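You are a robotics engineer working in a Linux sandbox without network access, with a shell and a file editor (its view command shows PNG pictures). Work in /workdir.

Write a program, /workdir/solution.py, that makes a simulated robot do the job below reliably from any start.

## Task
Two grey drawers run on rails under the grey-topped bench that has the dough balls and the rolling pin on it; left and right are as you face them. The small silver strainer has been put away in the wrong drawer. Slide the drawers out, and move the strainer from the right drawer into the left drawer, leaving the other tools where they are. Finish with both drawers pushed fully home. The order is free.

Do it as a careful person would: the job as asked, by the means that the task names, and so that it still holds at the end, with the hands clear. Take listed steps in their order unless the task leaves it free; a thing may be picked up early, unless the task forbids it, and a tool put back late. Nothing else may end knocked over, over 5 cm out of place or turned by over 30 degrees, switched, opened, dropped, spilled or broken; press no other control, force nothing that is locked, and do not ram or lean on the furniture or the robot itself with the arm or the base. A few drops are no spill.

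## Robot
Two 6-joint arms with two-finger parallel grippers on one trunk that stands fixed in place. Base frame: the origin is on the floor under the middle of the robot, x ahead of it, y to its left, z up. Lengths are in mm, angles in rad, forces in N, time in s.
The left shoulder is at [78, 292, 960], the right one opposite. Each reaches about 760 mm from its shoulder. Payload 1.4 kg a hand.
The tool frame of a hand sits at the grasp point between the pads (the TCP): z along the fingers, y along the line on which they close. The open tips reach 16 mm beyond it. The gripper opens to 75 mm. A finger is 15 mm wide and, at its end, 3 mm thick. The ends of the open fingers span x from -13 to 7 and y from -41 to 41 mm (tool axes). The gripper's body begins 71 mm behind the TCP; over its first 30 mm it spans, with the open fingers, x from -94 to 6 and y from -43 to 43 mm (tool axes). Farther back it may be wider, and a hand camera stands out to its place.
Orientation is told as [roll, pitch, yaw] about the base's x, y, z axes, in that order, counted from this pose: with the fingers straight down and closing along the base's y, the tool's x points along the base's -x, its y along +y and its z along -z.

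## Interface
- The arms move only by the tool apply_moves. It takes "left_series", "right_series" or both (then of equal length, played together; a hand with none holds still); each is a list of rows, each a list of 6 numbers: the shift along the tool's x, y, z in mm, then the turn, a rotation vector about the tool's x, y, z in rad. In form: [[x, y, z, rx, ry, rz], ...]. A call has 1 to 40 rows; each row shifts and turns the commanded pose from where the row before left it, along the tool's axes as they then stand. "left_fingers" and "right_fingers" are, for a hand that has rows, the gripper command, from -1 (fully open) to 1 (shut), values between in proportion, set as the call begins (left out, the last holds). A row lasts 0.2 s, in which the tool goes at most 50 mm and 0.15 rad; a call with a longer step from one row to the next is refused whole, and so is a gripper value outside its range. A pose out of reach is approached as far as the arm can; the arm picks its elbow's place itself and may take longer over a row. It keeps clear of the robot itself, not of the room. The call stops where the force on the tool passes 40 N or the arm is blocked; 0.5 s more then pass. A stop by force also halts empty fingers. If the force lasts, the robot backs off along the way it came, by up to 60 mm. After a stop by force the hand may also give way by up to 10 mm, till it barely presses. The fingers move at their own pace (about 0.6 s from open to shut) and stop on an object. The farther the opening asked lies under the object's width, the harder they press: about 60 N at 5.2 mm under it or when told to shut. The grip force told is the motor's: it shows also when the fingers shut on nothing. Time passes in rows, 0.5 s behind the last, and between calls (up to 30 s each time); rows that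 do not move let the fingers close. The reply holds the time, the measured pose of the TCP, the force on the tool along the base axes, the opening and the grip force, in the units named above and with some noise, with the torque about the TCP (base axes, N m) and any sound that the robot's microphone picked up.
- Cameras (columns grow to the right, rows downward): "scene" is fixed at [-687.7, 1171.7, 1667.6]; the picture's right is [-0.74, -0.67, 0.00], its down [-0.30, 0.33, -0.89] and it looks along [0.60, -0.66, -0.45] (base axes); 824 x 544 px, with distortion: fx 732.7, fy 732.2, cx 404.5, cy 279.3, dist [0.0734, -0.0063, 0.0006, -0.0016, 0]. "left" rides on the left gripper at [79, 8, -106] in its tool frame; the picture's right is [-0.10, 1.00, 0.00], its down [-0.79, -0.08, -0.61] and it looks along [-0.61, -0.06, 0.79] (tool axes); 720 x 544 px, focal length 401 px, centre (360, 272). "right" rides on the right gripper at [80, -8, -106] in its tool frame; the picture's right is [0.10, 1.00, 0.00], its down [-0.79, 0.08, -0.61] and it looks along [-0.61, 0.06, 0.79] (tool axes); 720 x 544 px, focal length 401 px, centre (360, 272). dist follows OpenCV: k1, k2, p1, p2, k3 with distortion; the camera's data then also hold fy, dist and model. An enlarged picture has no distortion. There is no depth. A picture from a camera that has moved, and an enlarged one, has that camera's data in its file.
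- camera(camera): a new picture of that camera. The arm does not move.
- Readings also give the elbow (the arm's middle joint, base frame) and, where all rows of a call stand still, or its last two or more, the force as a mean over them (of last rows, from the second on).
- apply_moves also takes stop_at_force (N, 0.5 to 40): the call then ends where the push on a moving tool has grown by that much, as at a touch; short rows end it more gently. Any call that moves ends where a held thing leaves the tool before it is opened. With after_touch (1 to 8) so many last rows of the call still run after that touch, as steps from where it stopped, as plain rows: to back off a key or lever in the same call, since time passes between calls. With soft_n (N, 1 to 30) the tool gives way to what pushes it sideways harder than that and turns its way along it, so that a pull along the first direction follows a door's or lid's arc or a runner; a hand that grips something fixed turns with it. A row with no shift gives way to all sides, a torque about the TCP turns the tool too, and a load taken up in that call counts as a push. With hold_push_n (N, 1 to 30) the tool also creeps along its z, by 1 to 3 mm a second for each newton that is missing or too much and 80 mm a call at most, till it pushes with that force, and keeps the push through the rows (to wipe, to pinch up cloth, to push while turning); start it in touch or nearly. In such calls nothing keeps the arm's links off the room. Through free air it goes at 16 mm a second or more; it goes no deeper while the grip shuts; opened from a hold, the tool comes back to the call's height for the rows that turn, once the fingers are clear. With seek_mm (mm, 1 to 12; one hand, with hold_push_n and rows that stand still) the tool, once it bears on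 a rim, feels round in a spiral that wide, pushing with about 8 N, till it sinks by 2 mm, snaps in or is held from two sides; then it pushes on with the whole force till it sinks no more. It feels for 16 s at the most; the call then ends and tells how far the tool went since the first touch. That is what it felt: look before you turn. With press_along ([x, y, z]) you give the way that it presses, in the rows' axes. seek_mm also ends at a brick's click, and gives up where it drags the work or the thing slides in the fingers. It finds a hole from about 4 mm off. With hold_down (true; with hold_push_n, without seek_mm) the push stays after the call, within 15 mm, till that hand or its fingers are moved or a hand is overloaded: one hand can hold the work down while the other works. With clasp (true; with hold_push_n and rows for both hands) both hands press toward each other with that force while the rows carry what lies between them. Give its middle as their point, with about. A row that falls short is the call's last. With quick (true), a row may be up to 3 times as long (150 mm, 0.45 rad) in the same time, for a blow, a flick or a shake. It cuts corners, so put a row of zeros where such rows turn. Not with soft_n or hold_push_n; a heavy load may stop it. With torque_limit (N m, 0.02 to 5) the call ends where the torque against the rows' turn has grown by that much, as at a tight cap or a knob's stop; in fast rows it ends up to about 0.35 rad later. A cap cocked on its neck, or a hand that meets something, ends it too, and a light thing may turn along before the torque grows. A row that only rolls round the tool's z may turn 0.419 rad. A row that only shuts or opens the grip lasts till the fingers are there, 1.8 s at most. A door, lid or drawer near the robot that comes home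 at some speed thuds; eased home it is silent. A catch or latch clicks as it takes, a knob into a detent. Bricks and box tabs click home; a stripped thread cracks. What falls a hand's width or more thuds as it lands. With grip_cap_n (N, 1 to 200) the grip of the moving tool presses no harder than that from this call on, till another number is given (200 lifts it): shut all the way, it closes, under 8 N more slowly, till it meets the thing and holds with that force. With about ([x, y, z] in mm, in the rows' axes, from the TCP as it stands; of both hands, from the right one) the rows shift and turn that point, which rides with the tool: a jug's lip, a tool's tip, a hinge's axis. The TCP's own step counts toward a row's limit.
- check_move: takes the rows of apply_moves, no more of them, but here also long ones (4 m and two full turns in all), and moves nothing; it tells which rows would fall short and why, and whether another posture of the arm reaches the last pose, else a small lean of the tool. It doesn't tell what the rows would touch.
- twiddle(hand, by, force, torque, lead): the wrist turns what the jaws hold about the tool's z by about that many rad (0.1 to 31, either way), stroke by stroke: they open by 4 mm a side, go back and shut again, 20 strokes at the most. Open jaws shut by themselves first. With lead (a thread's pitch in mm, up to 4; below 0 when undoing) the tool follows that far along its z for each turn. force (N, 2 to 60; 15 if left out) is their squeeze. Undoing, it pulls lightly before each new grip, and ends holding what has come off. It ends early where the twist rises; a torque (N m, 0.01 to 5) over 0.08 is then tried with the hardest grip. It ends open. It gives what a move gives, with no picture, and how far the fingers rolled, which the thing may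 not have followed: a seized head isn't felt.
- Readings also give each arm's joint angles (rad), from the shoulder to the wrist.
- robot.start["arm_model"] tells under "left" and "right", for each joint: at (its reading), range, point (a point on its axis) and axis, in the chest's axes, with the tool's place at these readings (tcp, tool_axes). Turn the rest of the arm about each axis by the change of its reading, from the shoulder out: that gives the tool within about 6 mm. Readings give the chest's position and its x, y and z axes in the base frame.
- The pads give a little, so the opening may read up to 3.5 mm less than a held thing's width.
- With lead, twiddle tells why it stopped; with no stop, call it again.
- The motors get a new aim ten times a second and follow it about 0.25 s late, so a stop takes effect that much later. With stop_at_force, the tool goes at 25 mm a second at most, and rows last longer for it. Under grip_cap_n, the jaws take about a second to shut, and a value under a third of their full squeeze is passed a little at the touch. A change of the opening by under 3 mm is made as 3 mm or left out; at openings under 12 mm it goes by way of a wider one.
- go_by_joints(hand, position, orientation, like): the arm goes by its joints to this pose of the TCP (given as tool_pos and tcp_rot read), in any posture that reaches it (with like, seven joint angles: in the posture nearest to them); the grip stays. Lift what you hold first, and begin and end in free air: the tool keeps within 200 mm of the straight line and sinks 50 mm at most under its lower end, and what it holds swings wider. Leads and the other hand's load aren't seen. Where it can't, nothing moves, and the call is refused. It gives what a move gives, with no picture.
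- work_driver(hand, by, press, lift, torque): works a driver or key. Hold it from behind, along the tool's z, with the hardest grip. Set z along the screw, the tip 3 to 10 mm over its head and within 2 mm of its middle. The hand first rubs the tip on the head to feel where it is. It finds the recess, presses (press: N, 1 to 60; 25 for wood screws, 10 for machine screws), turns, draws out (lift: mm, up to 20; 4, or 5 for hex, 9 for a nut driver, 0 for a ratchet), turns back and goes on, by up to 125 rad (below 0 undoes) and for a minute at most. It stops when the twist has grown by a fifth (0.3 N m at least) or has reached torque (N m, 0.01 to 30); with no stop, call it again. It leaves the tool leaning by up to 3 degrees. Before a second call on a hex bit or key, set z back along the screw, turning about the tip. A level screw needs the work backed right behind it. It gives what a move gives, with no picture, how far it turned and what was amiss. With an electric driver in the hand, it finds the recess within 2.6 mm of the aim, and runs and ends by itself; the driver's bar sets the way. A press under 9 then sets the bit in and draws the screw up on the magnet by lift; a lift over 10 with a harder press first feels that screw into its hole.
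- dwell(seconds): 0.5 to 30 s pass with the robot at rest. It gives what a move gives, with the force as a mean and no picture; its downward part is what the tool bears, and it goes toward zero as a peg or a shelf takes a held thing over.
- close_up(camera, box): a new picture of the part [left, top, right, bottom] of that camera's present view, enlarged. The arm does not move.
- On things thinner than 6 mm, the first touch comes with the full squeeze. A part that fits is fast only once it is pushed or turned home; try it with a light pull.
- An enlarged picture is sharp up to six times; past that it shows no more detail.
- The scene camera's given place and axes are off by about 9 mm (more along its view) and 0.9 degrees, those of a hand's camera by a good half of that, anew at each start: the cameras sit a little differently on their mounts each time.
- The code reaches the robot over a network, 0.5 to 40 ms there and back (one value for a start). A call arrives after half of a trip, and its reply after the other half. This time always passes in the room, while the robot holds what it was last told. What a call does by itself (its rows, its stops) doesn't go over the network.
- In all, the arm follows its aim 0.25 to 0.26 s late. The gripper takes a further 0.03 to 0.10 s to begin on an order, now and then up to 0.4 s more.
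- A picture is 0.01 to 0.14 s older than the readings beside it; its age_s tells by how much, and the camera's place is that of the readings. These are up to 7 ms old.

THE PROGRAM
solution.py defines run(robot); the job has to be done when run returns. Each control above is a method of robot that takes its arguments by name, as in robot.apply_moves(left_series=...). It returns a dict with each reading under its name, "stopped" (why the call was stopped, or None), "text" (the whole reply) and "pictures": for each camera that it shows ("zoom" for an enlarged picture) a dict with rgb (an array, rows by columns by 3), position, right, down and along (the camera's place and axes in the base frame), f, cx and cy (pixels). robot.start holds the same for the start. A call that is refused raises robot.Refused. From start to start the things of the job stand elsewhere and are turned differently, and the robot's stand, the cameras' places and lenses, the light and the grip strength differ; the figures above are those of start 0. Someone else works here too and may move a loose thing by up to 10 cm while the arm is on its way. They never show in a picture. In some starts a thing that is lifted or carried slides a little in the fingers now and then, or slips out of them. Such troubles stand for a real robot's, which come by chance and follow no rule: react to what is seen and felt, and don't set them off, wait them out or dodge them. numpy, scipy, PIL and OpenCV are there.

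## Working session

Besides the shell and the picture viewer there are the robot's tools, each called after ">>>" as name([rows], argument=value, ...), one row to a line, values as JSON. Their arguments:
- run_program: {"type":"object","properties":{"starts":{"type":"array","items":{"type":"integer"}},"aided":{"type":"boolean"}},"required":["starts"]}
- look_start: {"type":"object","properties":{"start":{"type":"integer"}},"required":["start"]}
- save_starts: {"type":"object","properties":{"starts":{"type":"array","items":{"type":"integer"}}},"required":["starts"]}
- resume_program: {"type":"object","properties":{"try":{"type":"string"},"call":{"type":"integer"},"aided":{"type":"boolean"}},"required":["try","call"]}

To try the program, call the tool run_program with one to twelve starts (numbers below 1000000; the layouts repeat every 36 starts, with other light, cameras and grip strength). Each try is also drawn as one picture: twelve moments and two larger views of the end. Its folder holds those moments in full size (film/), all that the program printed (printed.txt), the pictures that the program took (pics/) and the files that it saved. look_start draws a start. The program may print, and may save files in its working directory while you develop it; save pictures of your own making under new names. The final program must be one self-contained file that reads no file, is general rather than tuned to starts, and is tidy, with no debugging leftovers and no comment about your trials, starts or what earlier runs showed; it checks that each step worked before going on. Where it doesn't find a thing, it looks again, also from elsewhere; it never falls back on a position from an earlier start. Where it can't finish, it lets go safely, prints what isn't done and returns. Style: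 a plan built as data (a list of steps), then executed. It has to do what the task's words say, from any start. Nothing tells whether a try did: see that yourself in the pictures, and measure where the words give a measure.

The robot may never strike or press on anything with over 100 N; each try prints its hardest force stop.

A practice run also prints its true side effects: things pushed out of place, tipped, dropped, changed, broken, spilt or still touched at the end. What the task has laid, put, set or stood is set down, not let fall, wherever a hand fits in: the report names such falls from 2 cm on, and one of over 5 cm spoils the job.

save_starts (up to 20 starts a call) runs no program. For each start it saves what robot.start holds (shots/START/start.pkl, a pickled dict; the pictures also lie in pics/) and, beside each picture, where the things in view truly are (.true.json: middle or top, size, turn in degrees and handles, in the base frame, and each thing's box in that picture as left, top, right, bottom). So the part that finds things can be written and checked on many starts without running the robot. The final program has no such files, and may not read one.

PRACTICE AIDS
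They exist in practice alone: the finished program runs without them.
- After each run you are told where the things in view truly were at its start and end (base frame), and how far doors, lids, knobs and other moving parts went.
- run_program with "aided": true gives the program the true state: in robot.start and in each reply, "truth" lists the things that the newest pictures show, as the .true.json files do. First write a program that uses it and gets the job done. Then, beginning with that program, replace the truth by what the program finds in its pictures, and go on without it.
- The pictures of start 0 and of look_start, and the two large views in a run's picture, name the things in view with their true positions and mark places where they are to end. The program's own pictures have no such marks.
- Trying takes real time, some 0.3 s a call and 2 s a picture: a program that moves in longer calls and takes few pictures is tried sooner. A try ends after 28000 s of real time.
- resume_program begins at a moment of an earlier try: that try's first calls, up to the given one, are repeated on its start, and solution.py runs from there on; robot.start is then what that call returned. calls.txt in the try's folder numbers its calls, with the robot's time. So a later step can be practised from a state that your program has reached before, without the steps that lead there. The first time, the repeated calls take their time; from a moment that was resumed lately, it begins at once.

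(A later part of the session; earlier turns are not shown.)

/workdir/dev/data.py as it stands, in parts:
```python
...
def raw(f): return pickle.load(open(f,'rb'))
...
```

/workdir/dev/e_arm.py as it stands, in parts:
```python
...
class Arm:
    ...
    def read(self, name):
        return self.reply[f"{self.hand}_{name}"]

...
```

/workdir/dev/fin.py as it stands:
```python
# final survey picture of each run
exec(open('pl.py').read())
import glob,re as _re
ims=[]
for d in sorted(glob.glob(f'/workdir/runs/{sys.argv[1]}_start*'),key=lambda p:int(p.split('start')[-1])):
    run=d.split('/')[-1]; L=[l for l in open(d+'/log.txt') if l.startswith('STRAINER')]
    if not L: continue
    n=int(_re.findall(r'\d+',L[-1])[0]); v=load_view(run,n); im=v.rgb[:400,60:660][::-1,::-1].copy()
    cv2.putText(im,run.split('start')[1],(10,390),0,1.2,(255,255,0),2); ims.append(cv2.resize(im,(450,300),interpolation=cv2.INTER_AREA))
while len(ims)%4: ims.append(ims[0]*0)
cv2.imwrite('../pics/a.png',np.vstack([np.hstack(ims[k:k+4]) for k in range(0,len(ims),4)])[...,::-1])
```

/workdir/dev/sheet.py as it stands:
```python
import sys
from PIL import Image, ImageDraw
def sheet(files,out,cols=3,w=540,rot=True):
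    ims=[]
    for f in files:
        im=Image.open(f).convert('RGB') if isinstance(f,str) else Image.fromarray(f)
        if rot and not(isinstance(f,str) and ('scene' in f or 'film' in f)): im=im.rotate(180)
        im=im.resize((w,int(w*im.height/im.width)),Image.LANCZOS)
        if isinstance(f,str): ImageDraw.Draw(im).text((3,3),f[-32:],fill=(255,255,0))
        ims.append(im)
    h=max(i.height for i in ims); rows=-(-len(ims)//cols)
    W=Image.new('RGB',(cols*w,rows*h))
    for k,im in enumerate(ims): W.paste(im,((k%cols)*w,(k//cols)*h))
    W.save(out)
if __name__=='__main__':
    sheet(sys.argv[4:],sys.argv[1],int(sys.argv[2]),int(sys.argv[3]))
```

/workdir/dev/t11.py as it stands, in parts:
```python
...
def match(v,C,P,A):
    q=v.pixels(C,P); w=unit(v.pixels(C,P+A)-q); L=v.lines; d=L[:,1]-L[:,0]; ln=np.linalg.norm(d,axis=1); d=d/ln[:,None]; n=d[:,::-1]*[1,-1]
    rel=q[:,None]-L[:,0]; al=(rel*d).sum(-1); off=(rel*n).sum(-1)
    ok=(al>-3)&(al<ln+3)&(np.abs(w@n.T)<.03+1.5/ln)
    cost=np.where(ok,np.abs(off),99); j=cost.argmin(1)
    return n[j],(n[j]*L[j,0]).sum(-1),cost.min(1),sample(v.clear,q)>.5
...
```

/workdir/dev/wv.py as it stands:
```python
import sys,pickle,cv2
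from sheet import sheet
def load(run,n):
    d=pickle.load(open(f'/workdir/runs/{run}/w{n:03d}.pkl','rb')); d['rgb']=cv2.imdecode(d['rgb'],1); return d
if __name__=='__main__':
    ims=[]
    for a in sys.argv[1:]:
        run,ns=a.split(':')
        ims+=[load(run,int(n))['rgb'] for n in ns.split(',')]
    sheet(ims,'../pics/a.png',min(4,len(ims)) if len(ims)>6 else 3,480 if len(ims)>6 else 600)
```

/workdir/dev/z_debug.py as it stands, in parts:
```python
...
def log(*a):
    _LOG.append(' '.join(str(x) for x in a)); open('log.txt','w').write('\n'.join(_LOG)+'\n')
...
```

>>> run_program(starts=[108,109,110,111,112,113,114,115,116,117,118,119], aided=true)

```text
start 108: the program ran to its end; ended at 471 s after 530 calls; force stops 0; side effects: none; picture: runs/020_start108/film.png
truly, at the start (base frame, mm): right shaping bench drawer middle [740.0, -130.0, 723.0], slid to 0.0 (shut 0.0, open 320.0); left shaping bench drawer middle [740.0, 230.0, 723.0], slid to 0.0 (shut 0.0, open 320.0)
truly, at the end (base frame, mm): right shaping bench drawer middle [740.0, -130.0, 723.0], slid to 0.0 (shut 0.0, open 320.0); left shaping bench drawer middle [740.0, 230.0, 723.0], slid to 0.0 (shut 0.0, open 320.0); tea strainer middle [834.0, 281.0, 720.0], turned -1.0 degrees; rolling pin middle [690.0, 380.0, 908.0], turned -90.0 degrees
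truly, parts that move: right shaping bench drawer slides from 0 (shut) to 320 (open) mm: 0 at the start, 0 to 317.9 on the way, 0 at the end; left shaping bench drawer slides from 0 (shut) to 320 (open) mm: 0 at the start, 0 to 310.4 on the way, 0 at the end
The strainer lies in the left drawer, and both drawers are home.

start 109: the program ran to its end; ended at 408 s after 431 calls; force stops 0; side effects: none; picture: runs/020_start109/film.png
truly, at the start (base frame, mm): right shaping bench drawer middle [790.0, -180.0, 723.0], slid to 0.0 (shut 0.0, open 320.0); left shaping bench drawer middle [790.0, 180.0, 723.0], slid to 0.0 (shut 0.0, open 320.0); tea strainer middle [841.0, -180.0, 720.0], turned -178.0 degrees; rolling pin middle [740.0, 330.0, 908.0], turned -90.0 degrees; flour bowl middle [800.0, -280.0, 915.0], turned -180.0 degrees
truly, at the end (base frame, mm): right shaping bench drawer middle [790.0, -180.0, 723.0], slid to 0.0 (shut 0.0, open 320.0); left shaping bench drawer middle [790.0, 180.0, 723.0], slid to 0.0 (shut 0.0, open 320.0)
truly, parts that move: right shaping bench drawer slides from 0 (shut) to 320 (open) mm: 0 at the start, 0 to 306 on the way, 0 at the end; left shaping bench drawer slides from 0 (shut) to 320 (open) mm: 0 at the start, 0 to 303.5 on the way, 0 at the end
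The strainer lies in the left drawer, and both drawers are home.

start 110: the program ran to its end; ended at 395 s after 453 calls; force stops 0; side effects: none; picture: runs/020_start110/film.png
truly, at the start (base frame, mm): right shaping bench drawer middle [827.0, 360.0, 723.0], slid to 0.0 (shut 0.0, open 320.0); left shaping bench drawer middle [573.0, 615.0, 723.0], slid to 0.0 (shut 0.0, open 320.0); dough ball middle [721.0, 509.0, 899.0]; rolling pin middle [431.0, 686.0, 908.0], turned -45.0 degrees
truly, at the end (base frame, mm): right shaping bench drawer middle [827.0, 360.0, 723.0], slid to 0.0 (shut 0.0, open 320.0); left shaping bench drawer middle [573.0, 615.0, 723.0], slid to 0.0 (shut 0.0, open 320.0); rolling pin middle [431.0, 686.0, 908.0], turned -45.0 degrees
truly, parts that move: right shaping bench drawer slides from 0 (shut) to 320 (open) mm: 0 at the start, 0 to 308.3 on the way, 0 at the end; left shaping bench drawer slides from 0 (shut) to 320 (open) mm: 0 at the start, 0 to 256.8 on the way, 0 at the end
The strainer lies in the left drawer, and both drawers are home.

start 111: the program ran to its end; ended at 467 s after 532 calls; force stops 0; side effects: none; picture: runs/020_start111/film.png
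truly, at the start (base frame, mm): right shaping bench drawer middle [740.0, -130.0, 723.0], slid to 0.0 (shut 0.0, open 320.0); left shaping bench drawer middle [740.0, 230.0, 723.0], slid to 0.0 (shut 0.0, open 320.0); rolling pin middle [690.0, 380.0, 908.0], turned -90.0 degrees
truly, at the end (base frame, mm): right shaping bench drawer middle [740.0, -130.0, 723.0], slid to 0.0 (shut 0.0, open 320.0); left shaping bench drawer middle [740.0, 230.0, 723.0], slid to 0.0 (shut 0.0, open 320.0); tea strainer middle [895.0, 262.0, 720.0], turned 170.0 degrees; rolling pin middle [690.0, 380.0, 908.0], turned -90.0 degrees
truly, parts that move: right shaping bench drawer slides from 0 (shut) to 320 (open) mm: 0 at the start, 0 to 313.6 on the way, 0 at the end; left shaping bench drawer slides from 0 (shut) to 320 (open) mm: 0 at the start, 0 to 309.2 on the way, 0 at the end
The strainer lies in the left drawer, and both drawers are home.

start 112: the program ran to its end; ended at 488 s after 539 calls; force stops 0; side effects: none; picture: runs/020_start112/film.png
truly, at the start (base frame, mm): right shaping bench drawer middle [690.0, -130.0, 723.0], slid to 0.0 (shut 0.0, open 320.0); left shaping bench drawer middle [690.0, 230.0, 723.0], slid to 0.0 (shut 0.0, open 320.0); rolling pin middle [640.0, 380.0, 908.0], turned -90.0 degrees; flour bowl middle [700.0, -230.0, 915.0], turned -180.0 degrees; potato masher middle [741.0, -230.0, 726.0], turned -178.0 degrees; pastry brush middle [770.0, 450.0, 886.0], turned -100.0 degrees; dough in a tub middle [750.0, -500.0, 907.0], turned 180.0 degrees; dough tub middle [750.0, -500.0, 944.0], turned -90.0 degrees; dough ball middle [720.0, 50.0, 899.0]; dough tub lid middle [750.0, -500.0, 1003.0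], turned -90.0 degrees; whisk middle [772.0, 230.0, 723.0], turned 179.0 degrees
truly, at the end (base frame, mm): right shaping bench drawer middle [690.0, -130.0, 723.0], slid to 0.0 (shut 0.0, open 320.0); left shaping bench drawer middle [690.0, 230.0, 723.0], slid to 0.0 (shut 0.0, open 320.0); rolling pin middle [640.0, 380.0, 908.0], turned -90.0 degrees
truly, parts that move: right shaping bench drawer slides from 0 (shut) to 320 (open) mm: 0 at the start, 0 to 260 on the way, 0 at the end; left shaping bench drawer slides from 0 (shut) to 320 (open) mm: 0 at the start, 0 to 273.7 on the way, 0 at the end
The strainer lies in the left drawer, and both drawers are home.

start 113: the program ran to its end; ended at 425 s after 471 calls; force stops 0; side effects: none; picture: runs/020_start113/film.png
truly, at the start (base frame, mm): right shaping bench drawer middle [790.0, -80.0, 723.0], slid to 0.0 (shut 0.0, open 320.0); left shaping bench drawer middle [790.0, 280.0, 723.0], slid to 0.0 (shut 0.0, open 320.0); rolling pin middle [740.0, 430.0, 908.0], turned -90.0 degrees; flour bowl middle [800.0, -180.0, 915.0], turned -180.0 degrees
truly, at the end (base frame, mm): right shaping bench drawer middle [790.0, -80.0, 723.0], slid to 0.0 (shut 0.0, open 320.0); left shaping bench drawer middle [790.0, 280.0, 723.0], slid to 0.0 (shut 0.0, open 320.0); tea strainer middle [837.0, 327.0, 720.0], turned 1.0 degrees
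truly, parts that move: right shaping bench drawer slides from 0 (shut) to 320 (open) mm: 0 at the start, 0 to 317.1 on the way, 0 at the end; left shaping bench drawer slides from 0 (shut) to 320 (open) mm: 0 at the start, 0 to 318.2 on the way, 0 at the end
The strainer lies in the left drawer, and both drawers are home.

start 114: the program ran to its end; ended at 457 s after 504 calls; force stops 0; side effects: none; picture: runs/020_start114/film.png
truly, at the start (base frame, mm): right shaping bench drawer middle [740.0, -180.0, 723.0], slid to 0.0 (shut 0.0, open 320.0); left shaping bench drawer middle [740.0, 180.0, 723.0], slid to 0.0 (shut 0.0, open 320.0); rolling pin middle [690.0, 330.0, 908.0], turned -90.0 degrees; flour bowl middle [750.0, -280.0, 915.0], turned -180.0 degrees
truly, at the end (base frame, mm): right shaping bench drawer middle [740.0, -180.0, 723.0], slid to 0.0 (shut 0.0, open 320.0); left shaping bench drawer middle [740.0, 180.0, 723.0], slid to 0.0 (shut 0.0, open 320.0); tea strainer middle [837.0, 228.0, 720.0], turned -5.0 degrees
truly, parts that move: right shaping bench drawer slides from 0 (shut) to 320 (open) mm: 0 at the start, 0 to 314.3 on the way, 0 at the end; left shaping bench drawer slides from 0 (shut) to 320 (open) mm: 0 at the start, 0 to 312.6 on the way, 0 at the end
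The strainer lies in the left drawer, and both drawers are home.

start 115: the program ran to its end; ended at 464 s after 506 calls; force stops 0; side effects: none; picture: runs/020_start115/film.png
truly, at the start (base frame, mm): right shaping bench drawer middle [790.0, -130.0, 723.0], slid to 0.0 (shut 0.0, open 320.0); left shaping bench drawer middle [790.0, 230.0, 723.0], slid to 0.0 (shut 0.0, open 320.0); tea strainer middle [890.0, -82.0, 720.0], turned 174.0 degrees; rolling pin middle [740.0, 380.0, 908.0], turned -90.0 degrees; flour bowl middle [800.0, -230.0, 915.0], turned -180.0 degrees
truly, at the end (base frame, mm): right shaping bench drawer middle [790.0, -130.0, 723.0], slid to 0.0 (shut 0.0, open 320.0); left shaping bench drawer middle [790.0, 230.0, 723.0], slid to 0.0 (shut 0.0, open 320.0); tea strainer middle [866.0, 278.0, 720.0], turned 170.0 degrees
truly, parts that move: right shaping bench drawer slides from 0 (shut) to 320 (open) mm: 0 at the start, 0 to 317.5 on the way, 0 at the end; left shaping bench drawer slides from 0 (shut) to 320 (open) mm: 0 at the start, 0 to 315.3 on the way, 0 at the end
The strainer lies in the left drawer, and both drawers are home.

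start 116: the program ran to its end; ended at 429 s after 458 calls; force stops 0; side effects: none; picture: runs/020_start116/film.png
truly, at the start (base frame, mm): right shaping bench drawer middle [790.0, -130.0, 723.0], slid to 0.0 (shut 0.0, open 320.0); left shaping bench drawer middle [790.0, 230.0, 723.0], slid to 0.0 (shut 0.0, open 320.0)
truly, at the end (base frame, mm): right shaping bench drawer middle [790.0, -130.0, 723.0], slid to 0.0 (shut 0.0, open 320.0); left shaping bench drawer middle [790.0, 230.0, 723.0], slid to 0.0 (shut 0.0, open 320.0); tea strainer middle [864.0, 277.0, 720.0], turned -1.0 degrees
truly, parts that move: right shaping bench drawer slides from 0 (shut) to 320 (open) mm: 0 at the start, 0 to 318.8 on the way, 0 at the end; left shaping bench drawer slides from 0 (shut) to 320 (open) mm: 0 at the start, 0 to 310.1 on the way, 0 at the end
The strainer lies in the left drawer, and both drawers are home.

start 117: the program ran to its end; ended at 461 s after 507 calls; force stops 0; side effects: none; picture: runs/020_start117/film.png
truly, at the start (base frame, mm): right shaping bench drawer middle [790.0, -180.0, 723.0], slid to 0.0 (shut 0.0, open 320.0); left shaping bench drawer middle [790.0, 180.0, 723.0], slid to 0.0 (shut 0.0, open 320.0); tea strainer middle [914.0, -180.0, 720.0], turned -178.0 degrees; left shaping bench drawer inside top [872.0, 180.0, 696.0], turned -90.0 degrees; rolling pin middle [740.0, 330.0, 908.0], turned -90.0 degrees; flour bowl middle [800.0, -280.0, 915.0], turned -180.0 degrees
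truly, at the end (base frame, mm): right shaping bench drawer middle [790.0, -180.0, 723.0], slid to 0.1 (shut 0.0, open 320.0); left shaping bench drawer middle [790.0, 180.0, 723.0], slid to 0.0 (shut 0.0, open 320.0)
truly, parts that move: right shaping bench drawer slides from 0 (shut) to 320 (open) mm: 0 at the start, 0 to 319.2 on the way, 0.1 at the end; left shaping bench drawer slides from 0 (shut) to 320 (open) mm: 0 at the start, 0 to 311.3 on the way, 0 at the end
The strainer lies in the left drawer, and both drawers are home.

start 118: the program ran to its end; ended at 440 s after 478 calls; force stops 0; side effects: none; picture: runs/020_start118/film.png
truly, at the start (base frame, mm): right shaping bench drawer middle [790.0, -180.0, 723.0], slid to 0.0 (shut 0.0, open 320.0); left shaping bench drawer middle [790.0, 180.0, 723.0], slid to 0.0 (shut 0.0, open 320.0); tea strainer middle [912.0, -180.0, 720.0], turned -178.0 degrees; rolling pin middle [740.0, 330.0, 908.0], turned -90.0 degrees; flour bowl middle [800.0, -280.0, 915.0], turned -180.0 degrees
truly, at the end (base frame, mm): right shaping bench drawer middle [790.0, -180.0, 723.0], slid to 0.0 (shut 0.0, open 320.0); left shaping bench drawer middle [790.0, 180.0, 723.0], slid to 0.0 (shut 0.0, open 320.0)
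truly, parts that move: right shaping bench drawer slides from 0 (shut) to 320 (open) mm: 0 at the start, 0 to 316 on the way, 0 at the end; left shaping bench drawer slides from 0 (shut) to 320 (open) mm: 0 at the start, 0 to 306.6 on the way, 0 at the end
The strainer lies in the left drawer, and both drawers are home.

start 119: the program ran to its end; ended at 427 s after 452 calls; force stops 0; side effects: none; picture: runs/020_start119/film.png
truly, at the start (base frame, mm): right shaping bench drawer middle [790.0, -180.0, 723.0], slid to 0.0 (shut 0.0, open 320.0); left shaping bench drawer middle [790.0, 180.0, 723.0], slid to 0.0 (shut 0.0, open 320.0); tea strainer middle [908.0, -180.0, 720.0], turned -178.0 degrees; rolling pin middle [740.0, 330.0, 908.0], turned -90.0 degrees; flour bowl middle [800.0, -280.0, 915.0], turned -180.0 degrees
truly, at the end (base frame, mm): right shaping bench drawer middle [790.0, -180.0, 723.0], slid to 0.0 (shut 0.0, open 320.0); left shaping bench drawer middle [790.0, 180.0, 723.0], slid to 0.0 (shut 0.0, open 320.0); tea strainer middle [793.0, 122.0, 734.0], turned 159.0 degrees
truly, parts that move: right shaping bench drawer slides from 0 (shut) to 320 (open) mm: 0 at the start, 0 to 316 on the way, 0 at the end; left shaping bench drawer slides from 0 (shut) to 320 (open) mm: 0 at the start, 0 to 306.4 on the way, 0 at the end
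The strainer lies in the left drawer, and both drawers are home.
```

```bash
cd /workdir; grep -lE "leant|hardest press" runs/020_*/log.txt; grep -c BAD runs/020_*/log.txt | sed 's/.*start//; s/.log.txt//' | tr '\n' ' '; echo; for r in runs/020_start*; do echo $r; grep -E "TRANSFER|HELD|TROUBLE in (take|sight|carry)" $r/log.txt | cut -c1-160;  grep STRAINER $r/log.txt | tail -2 | head -1| cut -c1-150; done; cd dev; python3 fin.py 020
```

```text
108:0 109:0 110:0 111:0 112:0 113:0 114:0 115:0 116:0 117:0 118:0 119:0 
runs/020_start108
TRANSFER 2.54 left width 14 [-59.    0.9   6.3] z [ 4.2 -1.3 -9. ] out [-50.   0.  70.] to [ -3.2 228.  730. ] 0 in [-50.   0.  70.] 10.4s
HELD 28 [-59.1 228.8 717.2] [310.4, 317.9] [524.0, 280.0, 721.0] -1.0 2 [693.0, 748.0]
STRAINER [30, 31, 32, 33] [ -5.2 231.  731.1] 0 [14.  -0.1 55.6] [ 1.1 -0. ] 0.66 0.69 2.5s
runs/020_start109
TRANSFER 3.50 right width 4 [  1.6 -33.    3.7] z [-4.1 -0.  -9.1] out [ 0.  0. 70.] to [-188.2  116.   730. ] -172 in [ 0.  0. 70.] 8.9s
HELD 24 [-192.2  146.3  757.5] [303.5, 306.0] [484.0, 131.0, 733.0] -178.0 32 [680.0, 785.0]
STRAINER [26, 27, 28, 29] [-180.9  125.9  731. ] -170 [13.8  0.3 55.6] [1.  0.3] 0.64 0.67 2.6s
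runs/020_start110
TRANSFER 4.01 left width 14 [-57.8   1.9   6.5] z [ 2.6 -2.7 -9.3] out [-85.   0.  70.] to [-158.   68.  730.] -80 in [ 0.  0. 70.] 8.9s
HELD 28 [-167.2  126.   718.3] [256.7, 308.3] [389.0, 334.0, 720.0] -34.0 2 [695.0, 745.0]
STRAINER [30, 31, 32, 33] [-151.1   65.3  730.2] -72 [13.5  0.2 55.7] [0.2 0.2] 0.63 0.72 2.8s
runs/020_start111
TRANSFER 4.30 left width 4 [23.9 23.7  2.5] z [-6.7  3.9 -6.3] out [-85.   0.  70.] to [-42.5 228.  730. ] 180 in [-85.   0.  70.] 8.2s
HELD 28 [-64.3 203.1 743.4] [309.2, 313.6] [583.0, 261.0, 724.0] 167.0 8 [688.0, 760.0]
STRAINER [30, 31, 32, 33] [-33.9 219.5 729.4] 171 [12.6  0.5 55.9] [-0.6  1.4] 0.64 0.66 2.5s
runs/020_start112
TRANSFER 2.90 left width 14 [-75.2   1.    6.8] z [ 1.7 -1.4 -9.8] out [ 0.  0. 70.] to [-61.9 236.  730. ] 0 in [ 0.  0. 70.] 9.1s
HELD 28 [-135.9  237.4  718.5] [273.7, 260.0] [417.0, 288.0, 720.0] 1.0 5 [694.0, 746.0]
STRAINER [30, 31, 32, 33] [-60.4 240.6 731. ] 2 [13.8  0.3 55.6] [1.  0.1] 0.69 0.72 2.5s
runs/020_start113
TRANSFER 2.25 left width 14 [-56.    1.9   6.7] z [ 0.  -2.8 -9.6] out [-25.   0.  70.] to [-75.6 228.  730. ] 0 in [-25.   0.  40.] 10.0s
HELD 26 [-126.6  230.8  723.5] [318.2, 317.1] [520.0, 328.0, 720.0] 0.0 1 [695.0, 745.0]
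STRAINER [28, 29, 30, 31] [-60.2 224.9 731.4] -1 [14.2  0.4 55.5] [ 1.4 -0.2] 0.65 0.68 2.6s
runs/020_start114
TRANSFER 2.79 left width 4 [-23.1 -23.7   3.2] z [ 4.6 -3.9 -8. ] out [ 0.  0. 70.] to [ -7. 236. 730.] 0 in [-50.   0.  70.] 10.0s
HELD 28 [-27.3 212.  738.8] [312.6, 314.3] [529.0, 230.0, 727.0] -6.0 10 [686.0, 767.0]
STRAINER [30, 31, 32, 33] [ -3.5 221.8 731.5] -5 [14.2  0.1 55.5] [ 1.5 -0.1] 0.66 0.71 2.6s
runs/020_start115
TRANSFER 2.96 left width 14 [-50.3  -1.1   3.9] z [-8.2  1.6 -5.5] out [-50.   0.  70.] to [-120.9  236.   730. ] 170 in [ 0.  0. 70.] 8.1s
HELD 28 [-69.1 229.1 721.5] [315.3, 317.5] [551.0, 280.0, 721.0] 170.0 2 [695.0, 746.0]
STRAINER [30, 31, 32, 33] [-116.2  234.   729.9] 171 [13.5 -0.4 55.7] [-0.1 -0.2] 0.70 0.70 2.5s
runs/020_start116
TRANSFER 2.55 left width 14 [-59.    1.7   6.1] z [ 4.2 -2.5 -8.7] out [-50.   0.  70.] to [-19.7 228.  730. ] 0 in [-25.   0.  70.] 10.2s
HELD 24 [-77.7 230.  720.9] [310.1, 318.8] [555.0, 279.0, 720.0] -1.0 3 [693.0, 747.0]
STRAINER [26, 27, 28, 29] [-22.2 224.6 729.9] -2 [13.3  0.4 55.7] [-0.1  0.4] 0.65 0.68 2.8s
runs/020_start117
TRANSFER 4.41 right width 4 [ 13.5 -30.2   3.2] z [-5.7 -2.1 -8. ] out [-50.   0.  40.] to [-197.5  124.   731. ] 180 in [ 0.  0. 70.] 8.3s
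HELD 28 [-208.7  153.8  747.1] [311.3, 319.2]
STRAINER [30, 31, 32, 33] [-196.8  130.2  730.7] -170 [13.4  0.8 55.7] [0.7 1. ] 0.59 0.62 2.4s
runs/020_start118
TRANSFER 4.87 right width 4 [ 13.5 -30.2   3.2] z [-5.7 -2.1 -8. ] out [-50.   0.  70.] to [-198.8  124.   731. ] 180 in [ 0.  0. 70.] 7.8s
HELD 26 [-208.4  156.6  753.8] [306.6, 315.9]
STRAINER [28, 29, 30, 31] [-199.6  132.   729.8] -177 [13.1  1.2 55.8] [-0.2  0.6] 0.59 0.64 2.5s
runs/020_start119
TRANSFER 5.71 right width 4 [ 23.1 -23.7   3.2] z [-4.6 -3.9 -8. ] out [-25.   0.  70.] to [-183.5  124.   731. ] 180 in [ 0.  0. 40.] 8.4s
HELD 26 [-202.1  149.8  746.4] [306.4, 316.0]
STRAINER [28, 29, 30, 31] [-180.3  134.5  730.2] 162 [-4.2 -0.2 57.1] [ 0.2 42.8] 0.68 0.70 2.7s
```

View /workdir/pics/a.png

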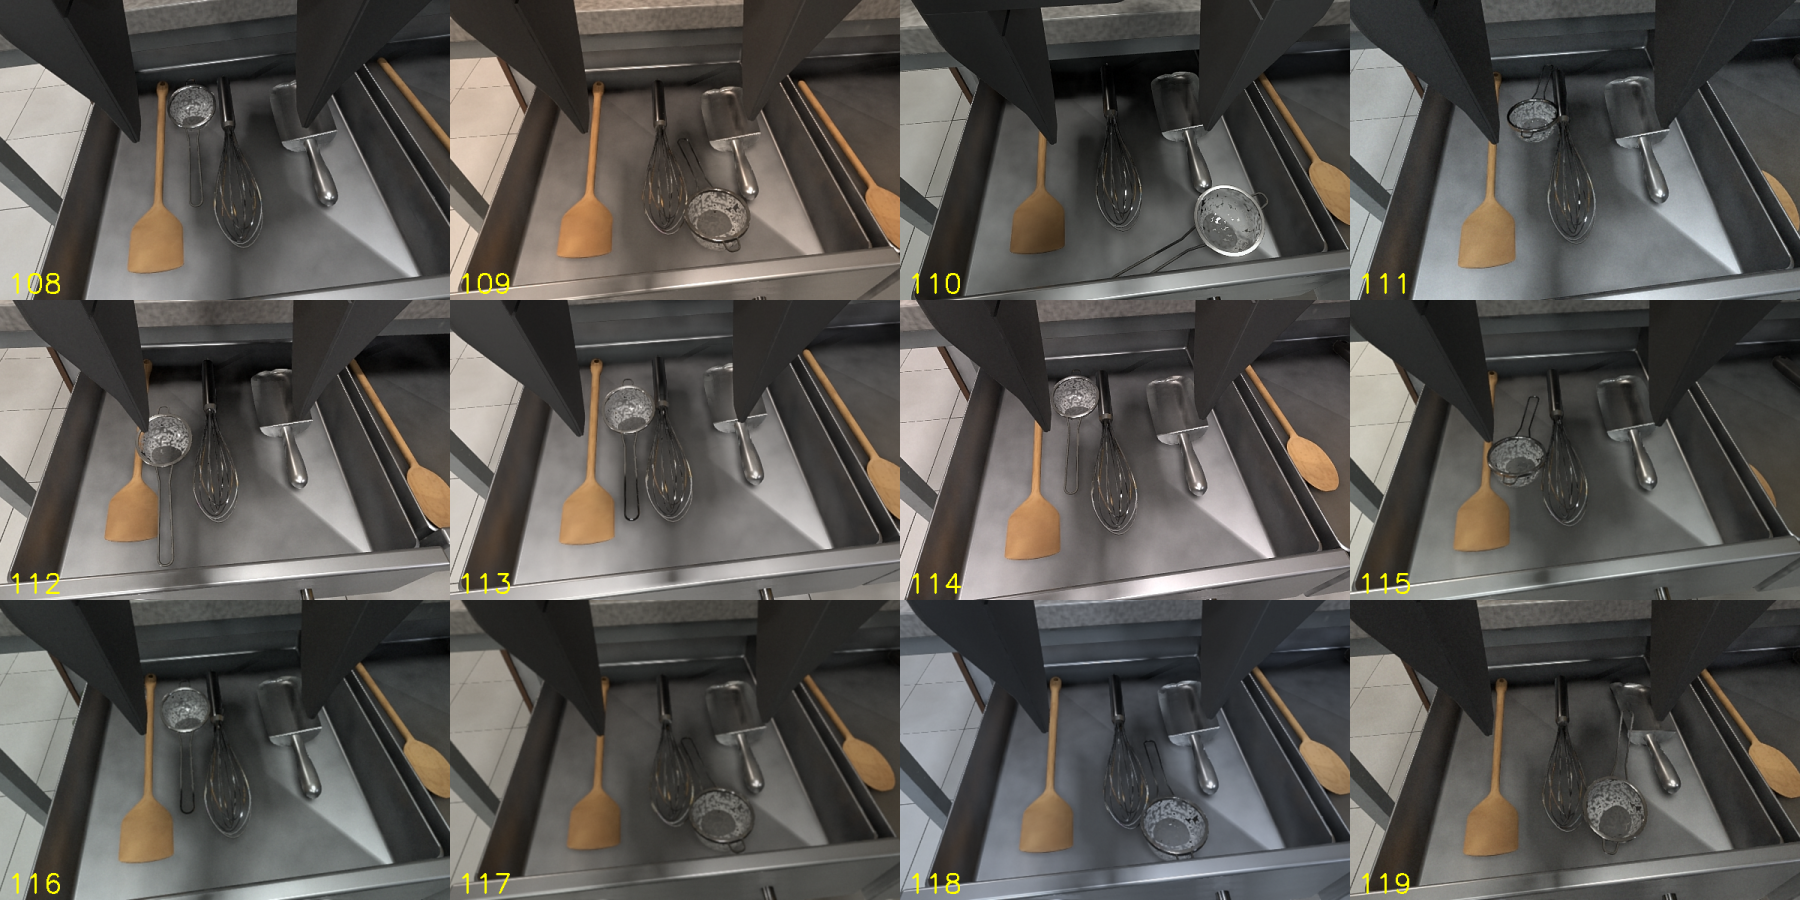

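```bash
cd /workdir/dev && cat > t47.py <<'E'
exec(open('data.py').read())
import glob,sys,re,numpy as np
for r in sys.argv[1:]:
  for run in sorted(glob.glob(f'/workdir/runs/{r}_start*')):
    T={}; sl={'left':0,'right':0}
    for f in sorted(glob.glob(run+'/w*.pkl')):
        d=raw(f); tr={t['name']:t for t in d['truth'] or []}
        for n,t in tr.items():
            if n in('flour scoop','whisk','wooden spatula','potato masher','wooden spoon'):
                side='left' if n in('flour scoop','whisk','wooden spatula') else 'right'
                dr=tr.get(side+' shaping bench drawer')
                if dr: T.setdefault(n,[]).append((*(np.array(t['centre'])-dr['centre']),t['yaw']))
    s=''
    for n,a in T.items():
        a=np.array(a); dp=np.linalg.norm(a[-1,:3]-a[0,:3]); dy=(a[-1,3]-a[0,3]+180)%360-180
        if dp>5 or abs(dy)>4: s+=f' {n}: {dp:.0f}mm {dy:.0f}deg;'
    if s: print(run[14:],s,[l[9:28] for l in open(run+'/log.txt') if l.startswith('TRANSFER')])
E
python3 t47.py 016 017 018 019 020
```

```text
017_start68  flour scoop: 11mm 0deg; ['5.38 right width 14']
017_start69  whisk: 32mm -1deg; ['3.59 right width 14']
017_start70  flour scoop: 3mm 9deg; ['3.42 right width 14']
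017_start71  whisk: 6mm 3deg; ['2.50 left width 4 [']
017_start80  flour scoop: 7mm 18deg; ['2.93 left width 14 ', '4.10 left width 14 ', '4.63 right width 14']
017_start81  flour scoop: 8mm 6deg; ['3.36 right width 4 ']
017_start82  whisk: 6mm -2deg; ['3.27 right width 4 ']
017_start83  flour scoop: 13mm 4deg; ['3.92 right width 4 ']
017_start85  whisk: 17mm 5deg; ['2.71 right width 4 ', '2.52 left width 14 ']
018_start70  flour scoop: 11mm -1deg; ['3.64 right width 14', '3.36 right width 14', '3.88 left width 14 ', '6.62 right width 14']
018_start80  wooden spoon: 22mm -10deg; ['3.05 right width 14', '2.72 left width 14 ', '3.06 left width 4 [']
018_start89  flour scoop: 8mm 0deg; ['2.98 right width 14']
018_start90  whisk: 22mm -7deg; ['4.60 right width 4 ']
019_start107  wooden spatula: 13mm 2deg; ['2.81 left width 4 [']
019_start78  whisk: 11mm 1deg; ['3.17 right width 14', '2.32 left width 14 ', '3.23 right width 14']
020_start119  flour scoop: 11mm 3deg; whisk: 5mm -2deg; ['5.71 right width 4 ']
```

```bash
cd /workdir/dev && cat > t48.py <<'E'
import glob,sys,re,numpy as np
np.set_printoptions(suppress=True,precision=0,linewidth=200)
R=[]
for r in sys.argv[1:]:
  for run in sorted(glob.glob(f'/workdir/runs/{r}_start*')):
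    cur=None; held=False; c=[]
    def flush():
        if cur and held and c:
            b=max(c,key=lambda x:x[-1]); R.append((cur[0],cur[1],*(b[0]-cur[2])[:2],(b[1]-cur[3]+180)%360-180,b[2],run[14:],hn))
    for l in open(run+'/log.txt'):
        m=re.match(r"TRANSFER [\d.]+ (\w+) width (\d+).* to \[(.*?)\] (-?\d+)",l)
        if m: flush(); cur=(m[1],int(m[2]),np.array(m[3].split(),float),int(m[4])); held=False; c=[]
        if l.startswith('HELD'): held=True; hn=int(l.split()[1])
        m=re.match(r"STRAINER \[.*?\] \[(.*?)\] (-?\d+) \[.*?\] \[(.*?)\] ([\d.]+) ([\d.]+)",l)
        if m and held: c.append((np.array(m[1].split(),float),int(m[2]),float(m[3].split()[1]),float(m[5])))
    flush()
for w in (4,14):
    a=np.array([x[2:6] for x in R if x[1]==w]); print(w,len(a),a.mean(0),a.std(0))
    print([ (x[6],x[7],x[0][0],round(x[2]),round(x[3]),x[4],round(x[5])) for x in R if x[1]==w and (abs(x[4])>9 or abs(x[3])>12 or x[5]>10)])
E
python3 t48.py 017 018 019 020
```

```text
4 26 [ 4.  1. -2.  8.] [ 7. 10.  9. 17.]
[('017_start71', 29, 'l', -8, -13, 0, 0), ('017_start81', 25, 'r', 3, 17, -14, 29), ('017_start82', 23, 'r', 14, 22, -1, 25), ('017_start83', 23, 'r', 14, 15, -6, 0), ('017_start85', 27, 'r', 5, 1, 4, 73), ('018_start78', 28, 'l', 11, -17, -5, 0), ('018_start80', 52, 'l', 10, -13, -24, 1), ('018_start87', 26, 'l', 6, -3, -12, 0), ('018_start91', 31, 'r', -7, 14, 10, 0), ('018_start99', 30, 'l', 0, -3, 11, 0), ('019_start101', 28, 'r', 3, 13, -8, 26), ('019_start107', 29, 'l', 15, -5, 11, 0), ('019_start99', 28, 'l', 1, -3, 10, 0), ('020_start114', 28, 'l', 4, -14, -5, 0), ('020_start117', 28, 'r', 1, 6, 10, 1), ('020_start119', 26, 'r', 3, 10, -18, 43)]
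14 30 [  2. -15.  -1.   4.] [ 8. 79.  7. 12.]
[('017_start70', 23, 'r', 15, -14, -1, 41), ('017_start78', 28, 'r', 5, 2, -9, 39), ('017_start80', 23, 'l', 23, -437, -27, -1), ('017_start80', 49, 'r', -1, -1, -3, 36), ('018_start96', 29, 'l', 11, -19, -4, 0), ('019_start104', 39, 'l', 1, 12, 10, 0), ('019_start74', 43, 'l', -21, -13, 8, 0)]
```

```bash
cd /workdir/dev && python3 wv.py 020_start119:25,26 019_start101:27,28 018_start80:51,52 020_start109:23,24 020_start111:27,28 019_start104:38,39; grep -B12 -A6 HELD ../runs/020_start119/log.txt | cut -c1-150
```

```text
  r 233.4 3 [-204.1  147.1  807.1] lag [1.3 1.3 7.5] [ 0.3 -0.3  0.4] F [ 0.3 -1.4  2.8] op 4.8 45.7
  r 234.3 2 [-204.5  146.8  794.7] lag [0.9 1.3 6.9] [ 0.3 -0.2  0.3] F [-0.2 -0.8  1.9] op 4.8 45.4
  r 235.2 2 [-202.5  148.1  786.7] lag [ 2.7  2.5 10.4] [ 0.7 -0.6  0.2] F [-0.2  0.1  1.4] op 4.8 46.1
  follow miss [1.6 1.3 3.2]
  r 236.2 2 [-201.3  150.1  781.8] lag [ 4.4  4.9 14.9] [ 1.2 -1.2  0.2] F [-0.8 -0.5  2.5] op 4.8 45.5
  r 237.3 3 [-198.9  152.6  772.9] lag [ 8.5  9.2 18.1] [ 2.2 -2.2  0.2] F [ 0.5 -0.3  2.2] op 4.8 45.8
  r 238.4 3 [-200.3  151.7  762.5] lag [10.5 12.  20.1] [ 2.7 -2.7  0.3] F [0.2 0.6 3.1] op 4.8 46.6
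  follow miss [3.8 4.9 4. ]
  r 239.4 2 [-201.9  149.   752.4] lag [10.8 11.7 20.3] [ 2.6 -2.8  0.5] F [-0.3  0.4  1.8] op 5.1 47.4
  r 240.3 2 [-203.3  149.1  745.4] lag [11.5 14.1 23.4] [ 3.  -3.   0.6] F [1.3 1.3 3.4] op 5.1 47.4
  follow miss [0.8 2.3 3.4]
  r 241.0 0 [-202.1  149.8  746.4] lag [1.2 0.7 1. ] [ 0.2 -0.3 -0. ] F [-2.9 -2.2 -0.7] op 5.1 47.1
HELD 26 [-202.1  149.8  746.4] [306.4, 316.0]
  r 242.6 4 [-202.4  150.   746.3] lag [0.9 0.9 0.9] [ 0.2 -0.4 -0. ] F [-0.1  1.4  0.1] op 16.0 0.0
HAND 27 16.0 [306.4, 316.0]
  r 243.7 2 [-206.2  145.1  756.4] lag [-1.2 -0.8 -1.2] [-0.1  0.   0.1] F [ 0.6  0.7 -0.9] op 16.0 0.1
  r 244.6 2 [-208.1  143.4  758.9] lag [ -4.3  -3.5 -12.5] [-1.   0.8  0.1] F [-2.2 -1.  -2.1] op 16.0 0.0
  r 245.8 3 [-204.9  146.   777.5] lag [ -3.5  -3.  -13.6] [-0.9  0.8  0.1] F [ 0.4  0.1 -3.8] op 16.0 0.0
  r 246.9 3 [-204.2  146.8  799.8] lag [ -3.2  -2.6 -12.9] [-1.1  0.9  0.1] F [-0.3 -1.2 -3.6] op 16.0 0.1
```

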